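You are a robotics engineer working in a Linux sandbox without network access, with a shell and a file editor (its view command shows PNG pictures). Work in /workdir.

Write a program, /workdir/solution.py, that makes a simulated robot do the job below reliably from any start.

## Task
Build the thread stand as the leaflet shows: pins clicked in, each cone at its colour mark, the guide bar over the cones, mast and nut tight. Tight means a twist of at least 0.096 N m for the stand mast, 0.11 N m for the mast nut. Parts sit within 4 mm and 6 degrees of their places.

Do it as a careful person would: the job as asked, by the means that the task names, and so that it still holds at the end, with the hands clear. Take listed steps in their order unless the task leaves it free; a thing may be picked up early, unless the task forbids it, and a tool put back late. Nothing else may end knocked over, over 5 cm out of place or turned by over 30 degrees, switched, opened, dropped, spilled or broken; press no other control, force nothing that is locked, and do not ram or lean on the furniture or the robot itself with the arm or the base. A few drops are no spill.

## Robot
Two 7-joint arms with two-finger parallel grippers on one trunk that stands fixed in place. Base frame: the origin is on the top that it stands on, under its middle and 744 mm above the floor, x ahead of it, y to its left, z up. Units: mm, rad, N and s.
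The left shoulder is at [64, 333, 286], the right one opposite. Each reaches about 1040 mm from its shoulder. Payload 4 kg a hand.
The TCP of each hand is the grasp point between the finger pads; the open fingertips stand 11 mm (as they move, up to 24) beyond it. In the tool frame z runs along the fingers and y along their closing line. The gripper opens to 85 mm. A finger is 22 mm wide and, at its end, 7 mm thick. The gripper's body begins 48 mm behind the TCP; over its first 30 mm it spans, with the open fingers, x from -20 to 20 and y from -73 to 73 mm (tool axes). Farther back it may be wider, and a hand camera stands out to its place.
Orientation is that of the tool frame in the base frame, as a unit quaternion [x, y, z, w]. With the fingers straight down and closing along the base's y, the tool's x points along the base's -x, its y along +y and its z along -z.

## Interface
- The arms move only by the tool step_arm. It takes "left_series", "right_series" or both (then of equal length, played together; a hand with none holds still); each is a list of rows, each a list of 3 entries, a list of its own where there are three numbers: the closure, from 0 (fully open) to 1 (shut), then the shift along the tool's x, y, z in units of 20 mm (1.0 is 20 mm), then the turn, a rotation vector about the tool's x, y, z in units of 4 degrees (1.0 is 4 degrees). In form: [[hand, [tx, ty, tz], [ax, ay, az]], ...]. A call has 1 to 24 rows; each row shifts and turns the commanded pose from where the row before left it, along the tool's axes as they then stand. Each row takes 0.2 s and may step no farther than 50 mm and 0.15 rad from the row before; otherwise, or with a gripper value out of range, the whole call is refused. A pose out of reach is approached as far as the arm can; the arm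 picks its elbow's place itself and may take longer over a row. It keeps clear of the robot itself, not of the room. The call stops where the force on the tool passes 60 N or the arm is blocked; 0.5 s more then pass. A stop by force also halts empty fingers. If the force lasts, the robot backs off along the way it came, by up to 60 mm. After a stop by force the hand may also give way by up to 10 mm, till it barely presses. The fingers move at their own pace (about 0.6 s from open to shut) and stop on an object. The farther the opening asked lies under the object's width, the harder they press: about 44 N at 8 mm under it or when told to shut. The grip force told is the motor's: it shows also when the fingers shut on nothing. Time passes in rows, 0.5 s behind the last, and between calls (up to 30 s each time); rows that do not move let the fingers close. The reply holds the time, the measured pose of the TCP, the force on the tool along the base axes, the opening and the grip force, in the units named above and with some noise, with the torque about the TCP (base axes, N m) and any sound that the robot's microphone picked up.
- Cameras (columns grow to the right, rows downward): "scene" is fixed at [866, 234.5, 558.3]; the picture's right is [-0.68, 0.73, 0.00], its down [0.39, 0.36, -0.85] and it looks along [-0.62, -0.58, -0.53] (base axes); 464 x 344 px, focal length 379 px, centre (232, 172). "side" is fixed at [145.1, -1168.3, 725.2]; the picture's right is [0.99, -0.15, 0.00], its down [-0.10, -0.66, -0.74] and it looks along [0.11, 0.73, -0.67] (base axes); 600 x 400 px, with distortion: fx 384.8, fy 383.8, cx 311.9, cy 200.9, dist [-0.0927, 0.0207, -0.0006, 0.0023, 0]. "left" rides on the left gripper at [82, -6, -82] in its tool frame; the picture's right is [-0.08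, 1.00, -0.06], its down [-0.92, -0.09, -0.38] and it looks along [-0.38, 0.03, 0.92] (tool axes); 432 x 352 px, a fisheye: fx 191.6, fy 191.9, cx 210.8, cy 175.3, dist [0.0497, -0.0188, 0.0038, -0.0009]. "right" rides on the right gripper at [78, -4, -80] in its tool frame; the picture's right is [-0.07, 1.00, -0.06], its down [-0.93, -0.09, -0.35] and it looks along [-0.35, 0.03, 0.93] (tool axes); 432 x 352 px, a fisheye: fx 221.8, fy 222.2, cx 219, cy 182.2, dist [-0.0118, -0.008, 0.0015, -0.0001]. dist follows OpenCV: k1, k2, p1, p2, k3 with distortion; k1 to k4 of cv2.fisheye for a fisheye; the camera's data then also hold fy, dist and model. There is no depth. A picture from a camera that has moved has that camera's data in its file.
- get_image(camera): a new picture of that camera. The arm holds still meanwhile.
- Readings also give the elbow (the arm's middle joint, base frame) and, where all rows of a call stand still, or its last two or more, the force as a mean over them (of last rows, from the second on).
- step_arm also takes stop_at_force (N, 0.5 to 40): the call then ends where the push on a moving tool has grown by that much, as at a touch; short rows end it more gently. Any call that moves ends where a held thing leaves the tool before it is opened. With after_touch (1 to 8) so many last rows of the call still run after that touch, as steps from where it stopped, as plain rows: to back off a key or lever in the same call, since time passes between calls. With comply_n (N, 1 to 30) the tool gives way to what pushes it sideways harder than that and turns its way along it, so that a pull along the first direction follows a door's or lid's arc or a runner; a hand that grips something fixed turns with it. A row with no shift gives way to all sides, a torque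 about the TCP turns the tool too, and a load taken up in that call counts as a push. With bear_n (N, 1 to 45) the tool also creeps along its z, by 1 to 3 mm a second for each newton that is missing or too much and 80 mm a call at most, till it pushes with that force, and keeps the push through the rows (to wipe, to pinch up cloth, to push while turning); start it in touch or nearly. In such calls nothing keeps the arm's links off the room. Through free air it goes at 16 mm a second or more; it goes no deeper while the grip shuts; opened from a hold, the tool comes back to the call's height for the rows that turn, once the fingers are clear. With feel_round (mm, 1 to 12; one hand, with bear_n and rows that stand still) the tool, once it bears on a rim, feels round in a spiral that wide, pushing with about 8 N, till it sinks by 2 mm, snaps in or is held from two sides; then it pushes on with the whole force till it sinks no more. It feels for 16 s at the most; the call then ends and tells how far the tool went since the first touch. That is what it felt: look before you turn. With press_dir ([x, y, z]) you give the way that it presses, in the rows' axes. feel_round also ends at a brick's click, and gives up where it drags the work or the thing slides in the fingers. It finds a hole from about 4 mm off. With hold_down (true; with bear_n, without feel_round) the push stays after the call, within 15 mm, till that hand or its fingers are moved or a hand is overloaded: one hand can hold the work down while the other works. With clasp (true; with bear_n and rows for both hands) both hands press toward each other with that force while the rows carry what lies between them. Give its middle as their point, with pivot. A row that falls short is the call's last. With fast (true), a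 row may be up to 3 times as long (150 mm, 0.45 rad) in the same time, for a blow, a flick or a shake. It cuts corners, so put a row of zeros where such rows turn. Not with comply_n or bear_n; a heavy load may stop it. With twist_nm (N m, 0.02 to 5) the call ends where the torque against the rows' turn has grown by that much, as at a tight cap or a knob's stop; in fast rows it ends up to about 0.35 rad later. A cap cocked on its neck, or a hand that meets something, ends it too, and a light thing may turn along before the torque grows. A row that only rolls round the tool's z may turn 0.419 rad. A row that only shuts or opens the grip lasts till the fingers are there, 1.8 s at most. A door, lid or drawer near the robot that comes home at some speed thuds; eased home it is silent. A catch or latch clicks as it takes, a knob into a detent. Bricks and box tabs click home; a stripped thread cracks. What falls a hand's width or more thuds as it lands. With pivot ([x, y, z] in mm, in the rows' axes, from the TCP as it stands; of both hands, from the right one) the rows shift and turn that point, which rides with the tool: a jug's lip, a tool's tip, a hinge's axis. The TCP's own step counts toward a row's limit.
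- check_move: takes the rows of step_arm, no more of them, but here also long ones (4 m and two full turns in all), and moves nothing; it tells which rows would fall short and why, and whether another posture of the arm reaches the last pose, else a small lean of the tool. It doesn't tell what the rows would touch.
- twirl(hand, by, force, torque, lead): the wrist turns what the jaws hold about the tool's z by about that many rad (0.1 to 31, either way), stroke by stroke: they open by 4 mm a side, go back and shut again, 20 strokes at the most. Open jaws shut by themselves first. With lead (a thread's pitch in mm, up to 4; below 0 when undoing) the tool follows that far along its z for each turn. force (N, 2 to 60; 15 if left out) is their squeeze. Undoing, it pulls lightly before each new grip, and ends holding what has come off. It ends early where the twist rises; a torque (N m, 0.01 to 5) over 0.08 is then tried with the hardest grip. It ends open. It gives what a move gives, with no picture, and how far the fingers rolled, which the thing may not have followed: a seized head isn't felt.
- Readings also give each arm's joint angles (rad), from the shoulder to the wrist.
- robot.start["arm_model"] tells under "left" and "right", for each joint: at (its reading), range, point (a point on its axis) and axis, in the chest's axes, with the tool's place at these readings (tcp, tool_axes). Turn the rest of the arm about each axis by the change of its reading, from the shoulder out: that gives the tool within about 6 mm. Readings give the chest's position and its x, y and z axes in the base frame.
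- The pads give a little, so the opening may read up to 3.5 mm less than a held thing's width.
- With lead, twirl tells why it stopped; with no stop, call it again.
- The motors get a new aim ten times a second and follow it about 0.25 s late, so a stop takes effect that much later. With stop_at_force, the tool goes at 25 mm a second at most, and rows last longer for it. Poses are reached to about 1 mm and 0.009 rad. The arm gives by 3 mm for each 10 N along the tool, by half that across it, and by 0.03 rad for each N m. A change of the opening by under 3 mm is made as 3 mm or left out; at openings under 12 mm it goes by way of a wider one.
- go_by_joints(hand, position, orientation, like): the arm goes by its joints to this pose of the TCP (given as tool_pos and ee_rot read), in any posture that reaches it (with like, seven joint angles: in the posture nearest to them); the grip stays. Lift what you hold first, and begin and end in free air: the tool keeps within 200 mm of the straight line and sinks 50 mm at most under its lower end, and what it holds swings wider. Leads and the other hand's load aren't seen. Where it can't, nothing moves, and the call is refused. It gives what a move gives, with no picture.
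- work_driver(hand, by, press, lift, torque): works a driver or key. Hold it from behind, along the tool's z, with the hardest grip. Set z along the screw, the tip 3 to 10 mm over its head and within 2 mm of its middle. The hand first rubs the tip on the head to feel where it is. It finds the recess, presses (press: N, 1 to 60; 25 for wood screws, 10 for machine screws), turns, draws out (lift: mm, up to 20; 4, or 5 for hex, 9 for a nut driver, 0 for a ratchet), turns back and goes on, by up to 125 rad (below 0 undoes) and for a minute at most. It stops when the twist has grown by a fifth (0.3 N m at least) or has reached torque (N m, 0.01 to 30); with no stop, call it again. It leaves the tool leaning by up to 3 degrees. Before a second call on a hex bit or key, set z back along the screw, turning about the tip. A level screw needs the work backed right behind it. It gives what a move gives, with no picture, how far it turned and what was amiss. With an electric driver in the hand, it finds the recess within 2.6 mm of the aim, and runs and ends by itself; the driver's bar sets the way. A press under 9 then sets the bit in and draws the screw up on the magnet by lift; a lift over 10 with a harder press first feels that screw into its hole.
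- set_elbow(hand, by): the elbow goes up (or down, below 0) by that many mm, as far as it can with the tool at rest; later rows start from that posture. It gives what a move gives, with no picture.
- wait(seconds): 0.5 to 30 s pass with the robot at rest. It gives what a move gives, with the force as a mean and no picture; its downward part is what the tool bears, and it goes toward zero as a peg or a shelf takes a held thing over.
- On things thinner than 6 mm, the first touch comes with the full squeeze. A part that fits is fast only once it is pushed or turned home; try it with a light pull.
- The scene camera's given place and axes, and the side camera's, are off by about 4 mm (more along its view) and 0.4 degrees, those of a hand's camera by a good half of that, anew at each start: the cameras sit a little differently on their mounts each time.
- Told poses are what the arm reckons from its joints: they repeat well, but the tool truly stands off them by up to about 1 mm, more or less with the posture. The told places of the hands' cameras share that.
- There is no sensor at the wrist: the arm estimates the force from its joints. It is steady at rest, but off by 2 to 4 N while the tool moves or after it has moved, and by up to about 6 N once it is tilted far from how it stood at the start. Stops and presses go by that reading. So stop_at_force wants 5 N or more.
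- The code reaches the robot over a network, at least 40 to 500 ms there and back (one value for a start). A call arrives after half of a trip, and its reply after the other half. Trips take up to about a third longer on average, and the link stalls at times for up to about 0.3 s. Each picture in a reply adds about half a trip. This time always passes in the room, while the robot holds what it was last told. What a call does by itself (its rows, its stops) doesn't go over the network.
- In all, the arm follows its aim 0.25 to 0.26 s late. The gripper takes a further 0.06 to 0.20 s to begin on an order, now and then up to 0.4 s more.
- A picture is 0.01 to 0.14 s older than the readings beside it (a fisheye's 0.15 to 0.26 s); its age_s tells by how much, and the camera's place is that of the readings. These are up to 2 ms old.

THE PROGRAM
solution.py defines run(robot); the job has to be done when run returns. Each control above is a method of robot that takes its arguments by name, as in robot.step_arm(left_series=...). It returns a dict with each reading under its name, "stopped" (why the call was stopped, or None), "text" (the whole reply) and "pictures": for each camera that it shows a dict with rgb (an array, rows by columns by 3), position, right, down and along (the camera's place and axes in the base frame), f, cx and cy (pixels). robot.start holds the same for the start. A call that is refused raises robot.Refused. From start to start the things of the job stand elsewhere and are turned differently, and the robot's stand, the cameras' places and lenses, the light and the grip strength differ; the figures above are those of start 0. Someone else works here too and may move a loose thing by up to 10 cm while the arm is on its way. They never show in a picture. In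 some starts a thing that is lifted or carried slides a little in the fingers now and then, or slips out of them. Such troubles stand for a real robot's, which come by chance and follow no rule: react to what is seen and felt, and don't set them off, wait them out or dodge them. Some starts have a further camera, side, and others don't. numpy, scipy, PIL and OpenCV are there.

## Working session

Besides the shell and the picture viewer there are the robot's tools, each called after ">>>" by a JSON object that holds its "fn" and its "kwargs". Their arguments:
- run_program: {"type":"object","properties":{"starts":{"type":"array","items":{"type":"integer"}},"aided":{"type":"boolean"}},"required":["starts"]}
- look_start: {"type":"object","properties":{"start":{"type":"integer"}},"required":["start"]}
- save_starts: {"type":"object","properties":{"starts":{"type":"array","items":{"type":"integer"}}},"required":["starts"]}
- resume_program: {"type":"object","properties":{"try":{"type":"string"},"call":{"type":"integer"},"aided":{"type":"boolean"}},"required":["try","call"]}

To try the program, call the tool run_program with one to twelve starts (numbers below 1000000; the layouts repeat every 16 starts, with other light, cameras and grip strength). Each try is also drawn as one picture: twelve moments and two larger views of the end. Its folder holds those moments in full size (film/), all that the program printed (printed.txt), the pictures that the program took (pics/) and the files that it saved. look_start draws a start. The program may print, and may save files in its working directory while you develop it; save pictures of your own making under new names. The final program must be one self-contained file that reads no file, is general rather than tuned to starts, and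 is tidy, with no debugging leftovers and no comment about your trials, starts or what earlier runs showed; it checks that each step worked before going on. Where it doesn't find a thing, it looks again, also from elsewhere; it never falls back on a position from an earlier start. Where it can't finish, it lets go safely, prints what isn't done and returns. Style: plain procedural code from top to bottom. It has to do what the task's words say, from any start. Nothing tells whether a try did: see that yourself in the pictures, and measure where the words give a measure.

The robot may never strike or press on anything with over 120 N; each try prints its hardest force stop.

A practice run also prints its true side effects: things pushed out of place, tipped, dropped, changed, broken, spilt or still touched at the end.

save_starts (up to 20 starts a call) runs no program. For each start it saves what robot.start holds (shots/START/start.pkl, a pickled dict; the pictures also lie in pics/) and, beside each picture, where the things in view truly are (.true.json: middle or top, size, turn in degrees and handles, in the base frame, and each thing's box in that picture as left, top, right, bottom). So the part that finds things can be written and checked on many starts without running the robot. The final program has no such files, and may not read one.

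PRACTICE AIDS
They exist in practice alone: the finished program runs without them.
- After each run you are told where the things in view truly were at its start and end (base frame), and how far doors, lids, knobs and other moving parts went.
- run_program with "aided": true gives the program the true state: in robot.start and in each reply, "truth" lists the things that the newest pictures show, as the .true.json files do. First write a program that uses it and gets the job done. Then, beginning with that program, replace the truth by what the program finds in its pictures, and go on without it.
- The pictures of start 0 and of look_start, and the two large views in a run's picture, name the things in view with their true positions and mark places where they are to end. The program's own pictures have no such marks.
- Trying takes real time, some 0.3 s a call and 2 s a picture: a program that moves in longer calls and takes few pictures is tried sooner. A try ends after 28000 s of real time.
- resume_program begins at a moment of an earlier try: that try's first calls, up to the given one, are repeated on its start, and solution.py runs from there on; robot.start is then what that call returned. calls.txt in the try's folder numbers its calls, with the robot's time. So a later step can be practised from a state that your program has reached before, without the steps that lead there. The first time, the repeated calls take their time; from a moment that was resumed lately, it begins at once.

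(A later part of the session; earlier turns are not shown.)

```bash
cd /workdir && cat src/3_arm.py src/4_plan.py
```

```text
# ---------------------------------------------------------------- the arm's reach and outline

WRIST_BACK = 309.5
JOINT_MARGIN = np.array([0.1, 0.1, 0.1, 0.012, 0.1, 0.08, 0.12])
JOINT_EASE = np.array([1, 1, 0.4, 1, 1, 1, 1])


def tool_axes(yaw, lean=0.0):
    """Fingers down and the camera toward yaw; the wrist leans away from the camera (degrees)."""
    return Rotation.from_euler("ZY", [yaw, -lean], degrees=True).as_matrix() @ np.diag([1.0, -1, -1])


def forward(arm, joints):
    """The tool's place and axes, and a point and the axis of each joint."""
    model = arm["model"]
    turns = rotation(unit(model["axis"]) * (joints - model["at"])[:, None])
    axes, shift, points, lines = np.eye(3), arm["chest"], [], []
    for turn, point, line in zip(turns, model["point"], model["axis"]):
        points.append(axes @ point + shift)
        lines.append(axes @ line)
        shift = shift + axes @ (point - turn @ point)
        axes = axes @ turn
    return axes @ model["tcp"] + shift, axes @ model["tool_axes"].T, np.array(points), np.array(lines)


def solve_joints(arm, place, axes, joints):
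    low, high = arm["model"]["range"].T + [JOINT_MARGIN, -JOINT_MARGIN]
    joints = np.clip(joints, low, high)
    for _ in range(40):
        tcp, now, points, lines = forward(arm, joints)
        error = np.r_[(place - tcp) / 300, rotation_vector(axes @ now.T)]
        if np.abs(error).max() < 5e-4:
            return joints
        jacobian = np.vstack([np.cross(lines, tcp - points).T / 300, lines.T])
        ease = JOINT_EASE
        for _ in range(2):
            eased = jacobian * ease
            step = ease * (eased.T @ np.linalg.solve(eased @ eased.T + 1e-3 * np.eye(6), error))
            ease = ease * ~(((joints <= low) & (step < 0)) | ((joints >= high) & (step > 0)))
        joints = np.clip(joints + step * min(1, 0.3 / (np.abs(step).max() + 1e-9)), low, high)
    return None


def posture(arm, place, axes):
    """Joint angles with the elbow up that reach a pose, or None."""
    wrist = place - WRIST_BACK * axes[:, 2] - arm["shoulder"]
    if not 240 < np.linalg.norm(wrist) < 725:
        return None
    sense = np.sign(arm["model"]["axis"][0][2])
    seed = np.array([sense * np.arctan2(wrist[1], wrist[0]), 0.4, 0, 1.8, 0, 0.94, 0])
    rest = forward(arm, seed)[1].T @ axes
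    seed[6] = -sense * np.arctan2(rest[1, 0] - rest[0, 1], rest[0, 0] + rest[1, 1])
    joints = solve_joints(arm, place, axes, seed)
    if joints is None or abs(joints[2]) > 1.0 or abs(joints[4]) > 1.7 or joints[5] < 0.25:
        return None
    return joints


def tip_reach(gap):
    """How far the fingertips stand beyond the TCP at an opening."""
    return np.sqrt(57.15 ** 2 - (gap / 2 - 5.5) ** 2) - 32.9


def box_points(xs, ys, zs):
    grids = [np.linspace(a, b, int(abs(b - a) / 9) + 2) for a, b in (xs, ys, zs)]
    return np.stack(np.meshgrid(*grids), -1).reshape(-1, 3)


def finger_boxes(gap):
    """Point groups that fill out the fingers and their links, in the tool frame."""
    half, tip = gap / 2, tip_reach(gap)
    boxes = [box_points((-11, 11), (half, half + 7.5), (tip - 18, tip)),
             box_points((-11, 11), (half, half + 14), (tip - 38, tip - 20)),
             box_points((-15, 15), (half, half + 28), (tip - 54, tip - 40)),
             box_points((-15, 15), (half / 2, half / 2 + 50), (tip - 72, tip - 56)),
             box_points((-20, 20), (0, 64 + gap / 10), (-88, -49))]
    return boxes + [box * [1, -1, 1] for box in boxes]


def hand_points(gap):
    """Points that fill out the fingers, gripper, cameras and wrist, in the tool frame."""
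    angle, back = np.meshgrid(np.arange(0, 6.28, 0.26), np.arange(-100, -330, -15))
    wrist = np.stack([39 * np.cos(angle), 39 * np.sin(angle), back], -1).reshape(-1, 3)
    return np.vstack([*finger_boxes(gap), wrist,
                      box_points((-58, -37), (-17, 17), (-118, -79)),
                      box_points((66, 102), (-19, 19), (-112, -76)),
                      box_points((38, 78), (-47, 47), (-170, -134))])


def clearance(points, posts):
    """The least distance of points from upright posts (x, y, radius, top)."""
    if not len(posts):
        return 999.0
    posts = np.asarray(posts, float)
    side = np.linalg.norm(points[:, None, :2] - posts[:, :2], axis=-1) - posts[:, 2]
    return float(np.maximum(side, points[:, None, 2] - posts[:, 3]).min())


def own_clearance(arm, points, joints):
    """The least distance of points from the trunk, the arm's column and the upper arm."""
    x, y, z = arm["shoulder"]
    shoulder, elbow = forward(arm, joints)[2][[1, 3]]
    bone = elbow - shoulder
    nearest = shoulder + np.clip((points - shoulder) @ bone / (bone @ bone), 0, 1)[:, None] * bone
    return min(np.linalg.norm(points - nearest, axis=1).min() - 55,
               clearance(points, [(x, y, 48, z), (x, -y, 60, z + 60), (0, 0, 75, 140), (0, 0, 45, 2000)]))


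def can_descend(arm, place, axes, body, drop):
    """Whether the tool can come straight down to a pose from so much higher."""
    joints = posture(arm, place, axes)
    for spot in place + np.linspace(0, drop, 4)[:, None] * UP:
        if joints is not None:
            joints = solve_joints(arm, spot, axes, joints)
        if joints is None or joints[3] < 0.25 or own_clearance(arm, body @ axes.T + spot, joints) < 3:
            return False
    return True


def highest(arm, joints, top):
    """Joint angles that have the tool straight above, at height top or as near to it as it gets."""
    place, axes = forward(arm, joints)[:2]
    for z in np.linspace(place[2], max(top, place[2]), 7)[1:]:
        higher = solve_joints(arm, at_height(place, z), axes, joints)
        if higher is None or higher[3] < 0.25:
            break
        joints = higher
    return joints


# ---------------------------------------------------------------- moving

def new_arm(robot, hand):
    model = {key: np.array(value, float) for key, value in robot.start["arm_model"][hand].items()}
    chest = np.array(robot.start["chest position"], float)
    arm = {"robot": robot, "hand": hand, "model": model, "chest": chest, "clicks": 0,
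           "shoulder": chest + at_height(model["point"][0], model["point"][1][2]),
           "opening": 85.0, "mount": np.zeros(6)}
    take_reply(arm, robot.start)
    return arm


def take_reply(arm, reply, aim=None):
    """Keeps a reply's readings. Without a known aim, the next move starts from the pose read."""
    hand = arm["hand"]
    arm["place"] = np.array(reply[hand + "_tool_pos"], float)
    arm["axes"] = Rotation.from_quat(reply[hand + "_ee_rot"]).as_matrix()
    arm["joints"] = np.array(reply[hand + "_joint angles"], float)
    arm["force"] = np.array(reply[hand + "_wrist_force"], float)
    arm["gap"], arm["squeeze"] = reply[hand + "_finger_gap"], reply[hand + "_finger_force"]
    arm["aim"] = aim if aim and not reply["stopped"] else (arm["place"], arm["axes"])
    arm["clicks"] += any(sound in str(reply.get("heard")) for sound in ("snap", "click"))
    trace(arm, reply)  # DEV
    return reply


def play(arm, rows, aim=None, **options):
    return take_reply(arm, arm["robot"].step_arm(**{arm["hand"] + "_series": rows}, **options), aim)


def still_rows(arm, count):
    return [[1 - arm["opening"] / 85, ZERO, ZERO]] * count


def rows_to(arm, place, axes, step):
    start, start_axes = arm["aim"]
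    turn = rotation_vector(start_axes.T @ axes)
    count = int(np.ceil(max(np.linalg.norm(place - start) / step, np.linalg.norm(turn) / 0.12, 1)))
    return [[1 - arm["opening"] / 85,
             ((place - start) @ start_axes @ rotation(turn * i / count) / count / 20).tolist(),
             (np.degrees(turn) / count / 4).tolist()] for i in range(count)]


def move(arm, place, axes=None, step=35.0, rest=0, **options):
    """Moves the tool in a straight line. Tells whether a force stopped it."""
    axes = arm["aim"][1] if axes is None else axes
    rows = rows_to(arm, place, axes, step) + still_rows(arm, rest)
    for first in range(0, len(rows), 24):
        if play(arm, rows[first:first + 24], (place, axes), **options)["stopped"]:
            return True
    return False


def steer(arm, point, target, **options):
    """Brings a point that rides with the tool to target, allowing for the arm's present lag."""
    return move(arm, arm["aim"][0] + target - arm["place"] - arm["axes"] @ point, **options)


def set_opening(arm, opening):
    arm["opening"] = float(np.clip(opening, 0, 85))
    play(arm, still_rows(arm, 1), arm["aim"])


def swing(arm, place, axes, joints):
    """Moves the tool by the arm's joints. Tells whether it was stopped."""
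    reply = arm["robot"].go_by_joints(hand=arm["hand"], position=place.tolist(), like=joints.tolist(),
                                      orientation=Rotation.from_matrix(axes).as_quat().tolist())
    return take_reply(arm, reply, (place, axes))["stopped"]


# ---------------------------------------------------------------- ways through the room

def on_base(job, x, height, y=0.0):
    return job["base"]["origin"] + job["scale"] * job["base"]["axes"] @ [x, y, height]


def in_tool(part, place, axes):
    """A part in the frame of a tool pose."""
    return dict(part, origin=(part["origin"] - place) @ axes, axes=axes.T @ part["axes"])


def in_room(held, place, axes):
    """A held part in the base frame, with the tool at a pose."""
    return dict(held, origin=place + axes @ held["origin"], axes=axes @ held["axes"])


def tool_for(held, part):
    """The tool's pose that has a held part at the pose of part."""
    axes = part["axes"] @ held["axes"].T
    return part["origin"] - axes @ held["origin"], axes


def carried(job):
    return in_room(job["held"], job["arm"]["place"], job["arm"]["axes"])


def obstacles(job, but=None, above=-np.inf):
    """Posts for the leaflet, the base and the parts, as far as they stand higher than a level."""
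    plate = [(*on_base(job, x, 0, y)[:2], 16, on_base(job, x, -1, y)[2])
             for x in np.linspace(-155, 155, 15) for y in (-40, -14, 14, 40)]
    parts = [part_posts(part) for part in job["loose"] + job["built"] if part is not but]
    posts = np.vstack([job["leaflet"], plate, *parts])
    return posts[posts[:, 3] > above]


def room(points, posts):
    """The clearance of points, leaving out what is far apart anyway."""
    low, high = points.min(0), points.max(0)
    near = np.all((posts[:, :2] > low[:2] - 70) & (posts[:, :2] < high[:2] + 70), 1) & (posts[:, 3] > low[2] - 20)
    return clearance(points[points[:, 2] < posts[near, 3].max(initial=low[2]) + 21], posts[near])


def waypoints(job, first, last, most_out):
    """Postures from first to last that have the tool at most so far out toward the table's edge."""
    arm, inward = job["arm"], job["base"]["axes"][:, 1]
    hops = np.abs(last - first) / ([0.7] * 4 + [1.3] * 3 if job["held"] else 1.3)
    stops = np.linspace(first, last, int(hops.max()) + 2)
    poses = [forward(arm, joints)[:2] for joints in stops]
    outs = np.array([(job["base"]["origin"] - place) @ inward for place, _ in poses])
    excess = outs - np.maximum(np.linspace(outs[0], outs[-1], len(outs)), most_out)
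    for i in np.nonzero(excess > 1)[0]:
        joints = solve_joints(arm, poses[i][0] + excess[i] * inward, poses[i][1], stops[i])
        if joints is not None:
            stops[i] = joints
    return stops


def is_free(job, stops, body, posts):
    for first, last in zip(stops, stops[1:]):
        for joints in np.linspace(first, last, 14):
            place, axes = forward(job["arm"], joints)[:2]
            points = body @ axes.T + place
            if min(room(points, posts), points[:, 2].min() - job["base"]["origin"][2] - 10,
                   own_clearance(job["arm"], points, joints) + 15) < 15:
                return False
    return True


def check_hold(job):
    """Notices a part that has left the fingers, and keeps where that was."""
    if job["held"] and (job["arm"]["squeeze"] < 2 or job["arm"]["gap"] < 4):
        job.update(lost=carried(job), held=None)
        raise Setback(f"the {job['lost']['kind']} is not in the fingers")


def check_way(job, stopped):
    check_hold(job)
    if stopped:
        raise Setback("the arm was stopped on its way")


def travel(job, place, axes):
    """Takes the tool to a pose in free air: up, past the things in the way, and down.

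    A part is carried low and well inside the table's edge.
    """
    arm, posts = job["arm"], obstacles(job)
    goal = posture(arm, place, axes)
    if goal is None:
        raise Setback("a pose is out of reach")
    body = hand_points(arm["gap"])
    if job["held"]:
        body = np.vstack([body, part_points(job["held"])])
    ways = [(top, out) for top in np.arange(min(arm["place"][2], place[2]), 520, 20)
            for out in ((100, 125, 160, 400) if job["held"] else (400,))]
    for top, out in sorted(ways, key=lambda way: way[0] + 1.5 * way[1]):
        stops = waypoints(job, highest(arm, arm["joints"], top), highest(arm, goal, top), out)
        if is_free(job, stops, body, posts):
            break
    else:
        raise Setback("there is no free way")
    log("travel", place, "top", top, out, len(stops))  # DEV
    height = forward(arm, stops[0])[0][2]
    if height > arm["place"][2] + 4:
        check_way(job, move(arm, at_height(arm["aim"][0], height)))
    fault(job, "carry", stops)  # DEV
    for joints in stops[1:]:
        if np.abs(joints - arm["joints"]).max() > 0.12:
            check_way(job, swing(arm, *forward(arm, joints)[:2], joints))
    check_way(job, move(arm, place, axes))


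def approach(job, place, axes, opening):
    """Takes the empty hand to a pose, with the fingers no wider than needed on the way."""
    if opening < job["arm"]["opening"]:
        set_opening(job["arm"], opening)
    travel(job, place, axes)
    if opening > job["arm"]["opening"]:
        set_opening(job["arm"], opening)


# ---------------------------------------------------------------- grips

# Per kind: the height of the fingertips' middle over its foot and its width there, for a part
# that stands and for one that lies. The fingers stay higher where the floor is in their way.
GRIPS = {"mast": [(169, 16), (92, 16)], "pin": [(70, 12), (52, 12)], "pad": [(0, 54)], "holder": [(33, 28), (25, 28)],
         "cone": [(76, 43), (48, 46)], "bar": [(0, 20)], "nut": [(0, 28)]}
# Per kind: the height of its foot over the base where it meets its mate, where the hand lets go
# of it at the lowest, and where it is home.
LEVELS = {"mast": (17, 5, 0), "pin": (0, -9, -15), "pad": (80, 0, 0), "holder": (80, 9, 9), "cone": (80, 9, 9),
          "bar": (200, 180, 180), "nut": (200, 192, 188)}
# Per kind: how much higher and how many degrees aslant it may be let go, to slide down its pin.
RELEASES = {"pad": [(73, slant) for slant in (0, -5, 5, -10, 10)],
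            "holder": [(high, 0) for high in range(0, 41, 8)], "cone": [(high, 0) for high in range(0, 33, 8)]}


def grip_of(job, part):
    """The height at which a part is gripped, its width there and the opening that clears it."""
    height, width = job["scale"] * np.array(GRIPS[part["kind"]][-int(part_tilt(part) > 60)])
    return height, width, width + (10 if part["kind"] == "pad" else 14)


def grip_place(job, part, axes):
    """The TCP that grips a part, and whether the fingertips are at the floor then."""
    height, width, _ = grip_of(job, part)
    place = part["origin"] + height * part["axes"][:, 2] - (tip_reach(width) - 11) * axes[:, 2]
    corner = 11 * (axes[:, 2] - np.sign(axes[2, 0]) * axes[:, 0])
    lowest = (place + corner + (tip_reach(width) - 11) * axes[:, 2])[2] - width / 2 * abs(axes[2, 1])
    lift = part_bottom(part) + 1 - lowest
    if lift < 0:
        return place, False
    return place + lift * UP - at_height(corner, 0) * np.interp(abs(axes[2, 0]), [0.14, 0.4], [0, 1]), True


def best_pose(job, options, opening, posts, drop, limit=np.inf):
    """Of options (cost, place, axes), the cheapest that the tool can come down to.

    Tight places cost more, and so does a camera that is turned toward the robot.
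    """
    arm, body, best = job["arm"], hand_points(opening), (limit, None, None)
    rated = [(cost + 3 - 3 * unit(at_height(place - arm["shoulder"], 0)) @ unit(at_height(axes[:, 0], 0)), place, axes)
             for cost, place, axes in options]
    for cost, place, axes in sorted(rated, key=lambda option: option[0]):
        if cost >= best[0]:
            break
        points = body @ axes.T + place
        gap = min(room(points, posts), points[body[:, 2] < -60, 2].min() - job["base"]["origin"][2], 16)
        cost += (16 - gap) ** 2 / 8
        if gap > 3 and cost < best[0] and can_descend(arm, place - 3 * UP, axes, body, drop):
            best = cost, place, axes
    return best


def plan_put(job, held, seat, limit=np.inf):
    """The cost of bringing a held part to its seat, and its pose where it is let go, or None."""
    kind, options = held["kind"], []
    entry, lowest, _ = LEVELS[kind]
    for yaw in np.radians(np.arange(0, 360, 180 if kind == "bar" else 15)):
        for high, slant in RELEASES.get(kind, [(0, 0)]):
            axes = job["base"]["axes"] @ upright(yaw) @ held["axes"].T @ rotation([0, np.radians(slant), 0])
            options.append((high / 2 + abs(slant), on_base(job, seat, lowest + high) - axes @ held["origin"], axes))
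    posts = obstacles(job, above=on_base(job, seat, lowest)[2])
    cost, place, axes = best_pose(job, options, held["opening"], posts, entry - lowest + 40, limit)
    return cost, None if place is None else in_room(held, place, axes)


def grip_options(job, part, lean):
    """The grips (cost, place, axes) that lean so far from a part's axis; those like a failed one cost more.

    A felt pad folds easily along its weave, so it is gripped on the bias, which its axes follow.
    """
    if part["kind"] == "pad":
        yaws = [(yaw + off, abs(off) / 2) for yaw in range(0, 360, 90) for off in (0, -9, 9)]
    else:
        yaws = [(yaw, 0) for yaw in range(0, 360, 180 if part["kind"] == "bar" or part_tilt(part) > 5 else 15)]
    turned = [(cost, part["axes"] @ tool_axes(yaw, lean)) for yaw, cost in yaws]
    failed = [axes for origin, axes in job["failed"] if apart(origin, part["origin"]) < 8]
    return [(cost + sum(25 * np.exp(-np.square(axes - other).sum()) for other in failed), grip_place(job, part, axes)[0], axes)
            for cost, axes in turned if axes[2, 2] < -0.5]


def plan_take(job, part, seat):
    """The best grip that suits both a part's place and its seat, or None."""
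    opening, posts = grip_of(job, part)[2], obstacles(job, part, part_bottom(part) + 2)
    most = 72 if part_tilt(part) > 30 else 32 if part["kind"] in ("pad", "bar", "nut") else 40
    plan, limit = None, np.inf
    for lean in sorted(range(-most, most + 1, 8), key=abs):
        cost = abs(lean) * (2 if part["kind"] in ("mast", "nut") else 0.3)
        more, place, axes = best_pose(job, grip_options(job, part, lean), opening, posts, 100, limit - cost)
        if place is not None:
            rest, goal = plan_put(job, dict(in_tool(part, place, axes), opening=opening), seat, limit - cost - more)
            if goal:
                limit = cost + more + rest
                plan = {"cost": limit, "part": part, "axes": axes, "goal": goal, "to_seat": True}
    return plan


def plan_shift(job, part, seat):
    """A grip to lay an awkward part down before the base, turned so that it suits its seat, or None."""
    opening, posts = grip_of(job, part)[2], obstacles(job, part)
    options = [(cost + 30 * (1 + axes[2, 2]), place, axes)
               for lean in range(-135, 136, 15) for cost, place, axes in grip_options(job, part, lean)]
    cost, place, axes = best_pose(job, options, opening, obstacles(job, part, part_bottom(part) + 2), 100)
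    if place is None:
        return None
    others = dict(job, loose=[other for other in job["loose"] if other is not part])
    for yaw in (330, 210, 300, 240, 0, 180, 270, 60, 120):
        turn = job["base"]["axes"] @ upright(np.radians(yaw - heading(part["axes"][:, 2])))
        for x in (0, -70, 70):
            goal = dict(part, origin=np.zeros(3), axes=turn @ part["axes"])
            goal["origin"] = on_base(job, x, -BASE_THICK, -125) - at_height(part_middle(goal), part_bottom(goal))
            there = [(0, *tool_for(in_tool(part, place, axes), goal))]
            if (room(part_points(goal), posts) > 8 and best_pose(job, there, opening, posts, 100)[0] < np.inf
                    and plan_take(others, goal, seat)):
                return {"cost": cost + 50, "part": part, "axes": axes, "goal": goal, "to_seat": False}
    return None
```

```bash
cd /workdir && cat src/5_see.py
```

```text
# ---------------------------------------------------------------- finding things

# Per kind: how many there are and the least score of a real one.
KIT = {"cone": (4, 0.3), "pad": (4, 0.35), "holder": (4, 0.33), "bar": (1, 0.48), "mast": (1, 0.33),
       "nut": (1, 0.38), "pin": (4, 0.28)}
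# The heights of the table, the trays and the base's top, and how far a part may stand above home.
FLOORS = (-BASE_THICK, TRAY_THICK - BASE_THICK, 0)
PLAY = 3.5
# The radius that is searched from one set of views, and how often all is searched in vain at most.
ZONE = 240
SEARCHES = 5


def look(arm):
    play(arm, still_rows(arm, 1), arm["aim"])
    picture = arm["robot"].get_image(camera=arm["hand"])["pictures"][arm["hand"]]
    keep_view(arm, picture)  # DEV
    return make_view(picture, arm["mount"], [box @ arm["axes"].T + arm["place"] for box in finger_boxes(arm["gap"])])


def look_from(job, poses):
    """Views from those of the poses that the arm can get to."""
    views = []
    for place, axes in poses:
        try:
            travel(job, place, axes)
            views.append(dict(look(job["arm"]), pose=(place, axes)))
        except (Setback, job["arm"]["robot"].Refused) as why:
            log("no view", place, why)  # DEV
            continue
    return views


def overlook(arm, point, height):
    """A tool pose that has the camera above a point, or as near to that as is easy."""
    way = at_height(point - arm["shoulder"], 0)
    place = arm["shoulder"] + unit(way) * np.clip(np.linalg.norm(way) - 80, 170, 640)
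    return at_height(place, height), tool_axes(heading(way), np.interp(np.linalg.norm(way), [270, 400], [0, 9]))


def wide_views(job, centre, turn=0.0):
    """Views from high up on three sides of a place."""
    arm, axes = job["arm"], job["base"]["axes"] @ upright(turn)
    poses = [overlook(arm, centre + axes @ [x, y, 0], job["base"]["origin"][2] + 245)
             for x, y in ((-80, -60), (0, 65), (80, -60))]
    return look_from(job, sorted(poses, key=lambda pose: apart(pose[0], arm["place"])))


def close_views(job, part, count):
    """Views of a part from near by, from sides that differ as far as the arm's reach allows."""
    arm, middle, poses = job["arm"], part_middle(part), []
    posts, far_side = np.vstack([obstacles(job), part_posts(part)]), heading(middle - arm["shoulder"])
    turned = [(abs(lean) / 5 + abs(yaw) / 50, tool_axes(far_side + yaw, lean))
              for yaw in range(-160, 181, 20) for lean in range(-48, 49, 16)]
    options = [(cost + back / 10, middle - axes @ [25, 0, part_top(part) - middle[2] + back], axes)
               for cost, axes in turned for back in (45, 80, 120, 180, 250)]

    def sight(place, axes):
        return unit(place + axes @ [80, 0, -80] - middle)

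    for _ in range(count):
        cost, *pose = best_pose(job, options, arm["gap"], posts, 30)
        if cost < np.inf:
            poses.append(pose)
            options = [(cost + 40 * np.exp(-8 * np.square(sight(*other) - sight(*pose)).sum()), *other)
                       for cost, *other in options]
    poses.sort(key=lambda pose: (heading(pose[1][:, 0]) - far_side + 170) % 360)
    return look_from(dict(job, loose=job["loose"] + [part]), poses)


def fit_base(views, origin, yaw, scale, spread, reaches):
    """The base as it fits the views. The spread is of x, y, z, yaw and scale (mm at its ends), and the mount."""
    def scene(values):
        return [(remount(view, values[5:]), base_outline(scale + values[4] / 170), origin + values[:3],
                 upright(yaw + values[3] / 170)) for view in views]

    values = fit(scene, spread, reaches)
    _, outline, origin, axes = scene(values)[0]
    match = score([item[0] for item in scene(values)], outline, origin[None], axes[None], 0.8)[0]
    return {"score": match, "origin": origin, "axes": axes, "outline": outline, "yaw": yaw + values[3] / 170,
            "scale": scale + values[4] / 170, "mount": values[5:]}


def search_base(view, centre, reach):
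    found = [fit_base([view], origin, yaw, 0.96, [10, 10, 8, 10, 3] + [0.01] * 6, (5, 4, 3, 2))
             for origin, yaw in flat_candidates([view], base_outline(0.96), np.eye(3), centre, reach, 6)]
    return max(found, key=lambda base: base["score"])


def find_base(robot):
    """Both hands look over the table; gives the arm next to the base, and the base."""
    arms = sorted((new_arm(robot, hand) for hand in ("left", "right")), key=lambda arm: -abs(arm["place"][1]))
    for x, y in ((300, 420), (220, 560), (330, 330)):
        found = []
        for arm in arms:
            place = np.array([x, y * np.sign(arm["shoulder"][1]), 370.0])
            swing(arm, place, tool_axes(0), posture(arm, place, tool_axes(0)))
            found.append(search_base(look(arm), at_height(place, 15), 450))
        base = max(found, key=lambda base: base["score"])
        if base["score"] > 0.42:
            return min(arms, key=lambda arm: apart(arm["shoulder"], base["origin"])), base
    raise Setback("the base was not found")


def measure_base(job):
    """Looks at the base from all sides, which gives its place and size and the camera's true mount."""
    base = job["base"]
    views = look_from(job, [overlook(job["arm"], on_base(job, 0, 0, -100), 280)])
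    if views:
        base = search_base(views[0], base["origin"], 130)
    outward = np.degrees(base["yaw"]) - 90
    views += look_from(job, [(base["origin"] + base["axes"] @ [0, -out, high], tool_axes(outward + yaw, lean))
                             for yaw, lean, out, high in ((150, 25, 20, 115), (90, 0, 80, 125), (0, -15, 20, 135),
                                                          (0, -40, 0, 105), (-90, 0, 80, 125), (-150, 25, 20, 115))])
    base = fit_base(views, base["origin"], base["yaw"], base["scale"], [20, 20, 8, 20, 5, 3, 3, 3, 1, 1, 1],
                    (12, 8, 6, 4, 3, 2, 2, 2))
    log("base", {k: v for k, v in base.items() if k not in ("outline", "axes")})  # DEV
    if base["score"] < 0.45:
        raise Setback("the base could not be measured")
    job.update(base=base, scale=base["scale"])
    job["arm"]["mount"] = base["mount"]
    views = [remount(view, base["mount"]) for view in views]
    job["marks"] = {seat: colour_at(views, lambda eye: on_base(job, seat, 0, MARK_OUT)) for seat in SEATS}


def colour_at(views, spot):
    """The shares of red, green and blue at the point spot(eye)."""
    colours = [np.ones(3) / 3]
    for view in views:
        pixel = project(view, spot(view["position"])[None])
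        if sample(view["open"], pixel)[0] > 0.9:
            rgb = sample(view["rgb"], pixel)[0] + 1
            colours += [rgb / rgb.sum()] * 2
    return np.median(colours, 0)


def thread_colour(job, views, cone):
    axis = cone["axes"][:, 2]
    middle = cone["origin"] + 70 * job["scale"] * axis
    return colour_at(views, lambda eye: middle + 21 * job["scale"] * unit(np.cross(np.cross(axis, eye - middle), axis)))


def missing(job, kind):
    return KIT[kind][0] - sum(part["kind"] == kind for part in job["loose"] + job["built"])


def by_score(parts):
    return sorted(parts, key=lambda part: -part["score"])


def forget(job, parts):
    job["loose"] = [part for part in job["loose"] if not any(part is other for other in parts)]


def standing(views, part, count):
    """Likely places of a part that is the right way up, round about and as high as its origin."""
    floor, least = part["origin"], 0.6 * len(views)
    if part["kind"] == "bar":
        return [refine(views, dict(part, origin=origin - BAR_THICK * UP, axes=upright(yaw)),
                       freedoms([5, 5, 4], [0, 2, 2], upright(yaw)), (6, 4, 3, 2, 2), least)
                for view in views[:2]
                for origin, yaw in flat_candidates([view], part["outline"], np.eye(3), floor + 14 * UP, ZONE, 3)]
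    ways = freedoms([5, 5, 0.5], [0.6, 0.6, 0] if part["kind"] in ("pin", "mast") else ZERO)
    return [refine(views, guess, ways, (3, 2, 2), least)
            for guess in likeliest(views, part, grid_about(floor, ZONE, 3.0), np.eye(3), count, least)]


def overlap(part, other):
    return clearance(part_posts(part)[:1, [0, 1, 3]] - 5 * UP, part_posts(other)) < 3


def survey(job):
    """Looks over the trays and the base between them, and notes the parts on the trays."""
    for x, y in ((-343, -30), (0, -60), (343, -30)):
        centre = on_base(job, x, FLOORS[1], y)
        views = wide_views(job, centre)
        if views:
            job["zones"].append({"centre": centre, "views": views, "is_tray": x != 0})
    for kind, (count, least) in KIT.items():
        found = [dict(part, colour=thread_colour(job, zone["views"], part), stray=False)
                 for zone in job["zones"] if zone["is_tray"]
                 for part in standing(zone["views"], new_part(kind, job["scale"], zone["centre"], np.eye(3)), count + 4)]
        log("detect", kind, np.array([part["score"] for part in by_score(found)[:count + 3]]))  # DEV
        for part in by_score(found):
            if missing(job, kind) and part["score"] > least and not any(overlap(part, other) for other in job["loose"]):
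                job["loose"].append(part)
    log("loose", [(part["kind"], part["origin"]) for part in job["loose"]])  # DEV


def note_bias(job):
    """The pads lie with their weave along their rows; this sets their axes on the bias."""
    pads = [part for part in job["loose"] if part["kind"] == "pad"]
    rows = [job["base"]["axes"][:, 0]] + [a["origin"] - b["origin"] for a in pads for b in pads
                                          if 0 < apart(a["origin"], b["origin"]) < 100]
    job["bias"] = np.angle(np.exp(4j * np.radians([heading(row) for row in rows])).sum()) / 4 + np.pi / 4
    for pad in pads:
        pad["axes"] = upright(job["bias"])


def fallen(job, views, kind, centre):
    """Likely parts of a kind about a place: standing, lying or leaning in a hole."""
    part, least, guesses = bare_part(kind, job["scale"], centre, np.eye(3)), 0.6 * len(views), []
    on_side = rotation([0, np.radians(95 if kind in ("holder", "cone") else 90), 0])
    for level in FLOORS:
        floor = at_height(centre, on_base(job, 0, level)[2])
        guesses += standing(views, dict(part, origin=floor), 2)
        if len(GRIPS[kind]) > 1:
            foot = floor + part["spine"][:, 3].max() * UP
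            guesses += [dict(part, origin=origin, axes=upright(yaw) @ on_side)
                        for origin, yaw in flat_candidates(views, part["outline"], on_side, foot, ZONE + 60, 5)]
    if kind in ("pin", "mast"):
        leans = rotation(grid_about(np.zeros(3), 0.9, 0.02))
        for seat in SEATS if kind == "pin" else (0,):
            guesses += likeliest(views, part, on_base(job, seat, LEVELS[kind][1] + 4), leans, 1, least)
    return [refine(views, guess, freedoms([4, 4, 3], [3, 3, 3]), (4, 3, 2, 2), least) for guess in guesses]


def examine(job, guesses, views):
    """A part's exact pose in close views. Each guess is also tried tilted, and a lying one end for end."""
    guesses = guesses + [part_turned(guess, upright(np.pi)) for guess in guesses if part_tilt(guess) > 60]
    ways, least = freedoms([5, 5, 5], [6, 6, 6]), 0.5 * len(views)
    rough = by_score(refine(views, part_turned(guess, tilt), ways, (8, 6, 4), least)
                     for guess in guesses for tilt in rotation(grid_about(np.zeros(3), 0.5, 0.25)))
    found = []
    for guess in rough[:8]:
        along = guess["origin"] + np.arange(-20, 21)[:, None] * guess["axes"][:, 0 if guess["kind"] == "bar" else 2]
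        found.append(refine(views, likeliest(views, guess, along, guess["axes"], 1, least)[0], ways, (3, 2, 2), least))
    part = by_score(found)[0]
    log("examined", part["kind"], part["score"], part["origin"], part["axes"][:, 2], "bottom", part_bottom(part) - job["base"]["origin"][2], np.array([g["score"] * np.sign(g["axes"][:, 2] @ part["axes"][:, 2]) for g in found])); show(views[-1], part)  # DEV
    if part["kind"] == "bar":
        return part
    level = unit(np.cross(UP, part["axes"][:, 2]))
    tilt = np.radians(part_tilt(part)) * (part_tilt(part) > 6 or part["kind"] in ("pin", "mast"))
    yaw = job["bias"] if part["kind"] == "pad" else np.radians(heading(level) - 90)
    return dict(part, axes=rotation(tilt * level) @ upright(yaw))


def confirm(job, guesses, far_views):
    """Takes a close look at the likeliest two of some guesses of one kind, and notes what is real."""
    for _ in range(2):
        if not guesses or not missing(job, guesses[0]["kind"]):
            return
        here = [apart(part_middle(guess), part_middle(guesses[0])) < 30 for guess in guesses]
        views = [without(view, job["loose"] + job["built"]) for view in (close_views(job, guesses[0], 3) + far_views)[:4]]
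        part = examine(job, [guess for guess, near in zip(guesses, here) if near][:2], views)
        if part["score"] > KIT[part["kind"]][1]:
            job["loose"].append(dict(part, colour=thread_colour(job, views, part), stray=True))
        guesses = [guess for guess, near in zip(guesses, here) if not near]


def review(job, zone):
    """Looks over a zone as at first, and forgets the parts that have gone. Gives what has changed."""
    olds = sorted(zone["views"], key=lambda old: apart(old["pose"][0], job["arm"]["place"]))
    pairs = [(view, old) for old in olds for view in look_from(job, [old["pose"]])]
    views, olds = [view for view, _ in pairs], [old for _, old in pairs]
    forget(job, [part for part in job["loose"] if part_score(olds, part, 2) > max(0.25, 2.5 * part_score(views, part, 2))])
    return views, [changes(view, old, grid_about(zone["centre"], 160, 40)) for view, old in pairs]


def search(job, zone, turn):
    """Looks for the missing parts in a zone: by what has changed there or, with a turn, from new sides."""
    views, news = (wide_views(job, zone["centre"], turn), []) if turn else review(job, zone)
    for kind in KIT:
        if views and missing(job, kind):
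            whole, changed = ([without(view, job["loose"] + job["built"]) for view in some] for some in (views, news))
            guesses = [dict(guess, score=guess["score"] - 0.1)
                       for guess in standing(whole, new_part(kind, job["scale"], zone["centre"], np.eye(3)), 3)]
            guesses += fallen(job, changed, kind, zone["centre"]) if changed else []
            log("search", kind, zone["centre"], turn, [(round(g["score"], 2), g["origin"].round(), round(part_tilt(g))) for g in by_score(guesses)[:5]])  # DEV
            confirm(job, [guess for guess in by_score(guesses) if guess["score"] > 0.14], views)


def find_missing(job, kind):
    """Looks for the parts of a kind that are unaccounted for, beginning where one was last."""
    lost, job["lost"] = job["lost"], None
    if lost and kind == "pad":
        job["bias"] = np.radians(heading(lost["axes"][:, 0]) + 40 * lost["stray"])
    zones = sorted(job["zones"], key=lambda zone: apart(zone["centre"], (lost or job["base"])["origin"]))
    for turn in (0, 1 + job["in vain"]):
        for zone in zones:
            if missing(job, kind) and job["in vain"] < SEARCHES:
                set_opening(job["arm"], 70)
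                search(job, zone, turn)
    job["in vain"] += missing(job, kind) > 0


def shift_stand(job, views, guess):
    """Fits the base to views and takes along what is built on it. Tells whether it was seen."""
    hiding = job["built"] + job["loose"] + ([carried(job)] if job["held"] else [])
    old = job["base"]
    new = refine([without(view, hiding) for view in views], guess, freedoms([4, 4, 0], [0, 0, 1.5]), (8, 5, 3, 2, 2), 0.15)
    log("stand", new["score"], new["origin"] - old["origin"], np.degrees(rotation_vector(new["axes"] @ old["axes"].T)[2]))  # DEV
    if new["score"] < 0.4:
        return False
    for part in job["built"]:
        part.update(in_room(in_tool(part, old["origin"], old["axes"]), new["origin"], new["axes"]))
    job["base"] = new
    return True


def track_stand(job, view):
    """Follows the stand if it has shifted; where it is not seen, looks for it from above."""
    base = job["base"]
    if not shift_stand(job, [view], base):
        views = wide_views(job, on_base(job, 0, 0, -100))
        if views:
            found = by_score(search_base(view, base["origin"], ZONE) for view in views)[0]
            shift_stand(job, views, dict(base, origin=at_height(found["origin"], base["origin"][2]), axes=found["axes"]))
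        raise Setback("the stand was not where it had been")


def check_grip(job, view, seat):
    """Sees how the part sits in the fingers. If it has slid, its way to the seat is planned anew."""
    arm, held, part = job["arm"], job["held"], carried(job)
    seen = refine([view], part, freedoms([1, 0.5, 0], [0, 0, part["kind"] == "bar"], arm["axes"]), (5, 4, 3, 3), 0.2)
    tips = arm["place"] + 13 * arm["axes"][:, 2]
    swivels = rotation(np.radians(np.arange(-24, 25, 1.5))[:, None] * arm["axes"][:, 1])
    origins = tips + swivels @ (part["origin"] - tips) - np.arange(20)[:, None, None] * UP
    slid = refine([view], likeliest([view], part, origins, swivels @ part["axes"], 1, 0.2)[0],
                  freedoms([0.7, 0.5, 2], [0, 2, 0], arm["axes"]), (4, 3, 3), 0.2)
    log("held", seen["score"], (seen["origin"] - part["origin"]) @ arm["axes"], "free", slid["score"], (slid["origin"] - part["origin"]) @ arm["axes"], np.degrees(rotation_vector(slid["axes"] @ part["axes"].T)) @ arm["axes"]); show(view, seen, job["base"])  # DEV
    has_slid = slid["score"] > max(0.33, seen["score"] + (0.05 if held["missed"] else 0.22))
    if has_slid or seen["score"] > 0.2:
        held.update(in_tool(slid if has_slid else seen, arm["place"], arm["axes"]))
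    if has_slid:
        goal = plan_put(job, held, seat)[1]
        held.update(goal=goal or held["source"], to_seat=bool(goal), missed=False)
        raise Setback(f"the {part['kind']} slid in the fingers")


def inspect(job, part):
    """Looks at a part on its mate; gives how far above home it stands."""
    def seen_in(views):
        least, (entry, lowest, home) = 0.3 * len(views), LEVELS[part["kind"]]
        ways = freedoms([1, 1, 3], {"bar": [0, 0, 3], "pin": [1, 1, 0], "mast": [0.5, 0.5, 0]}.get(part["kind"], ZERO))
        low, high = (refine(views, likeliest(views, part, part["origin"] + np.arange(top)[:, None] * UP, part["axes"],
                                             1, least)[0], ways, (5, 4, 3, 2), least)
                     for top in (lowest - home + 2, entry - home))
        log("placed", low["score"], low["origin"] - part["origin"], np.degrees(rotation_vector(low["axes"] @ part["axes"].T)), "high", high["score"], high["origin"][2] - part["origin"][2]); show(views[-1], low)  # DEV
        seen = high if high["score"] > low["score"] + 0.15 else low
        return seen["score"], seen["origin"][2] - part["origin"][2]

    view = look(job["arm"])
    track_stand(job, view)
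    match, rise = seen_in([view])
    if match < 0.25 or rise > LEVELS[part["kind"]][1] - LEVELS[part["kind"]][2] + PLAY:
        match, rise = seen_in([view] + close_views(job, part, 2))
    if match < 0.17:
        job["lost"] = job["built"].pop()
        raise Setback(f"the {part['kind']} is not on its seat")
    return rise
```

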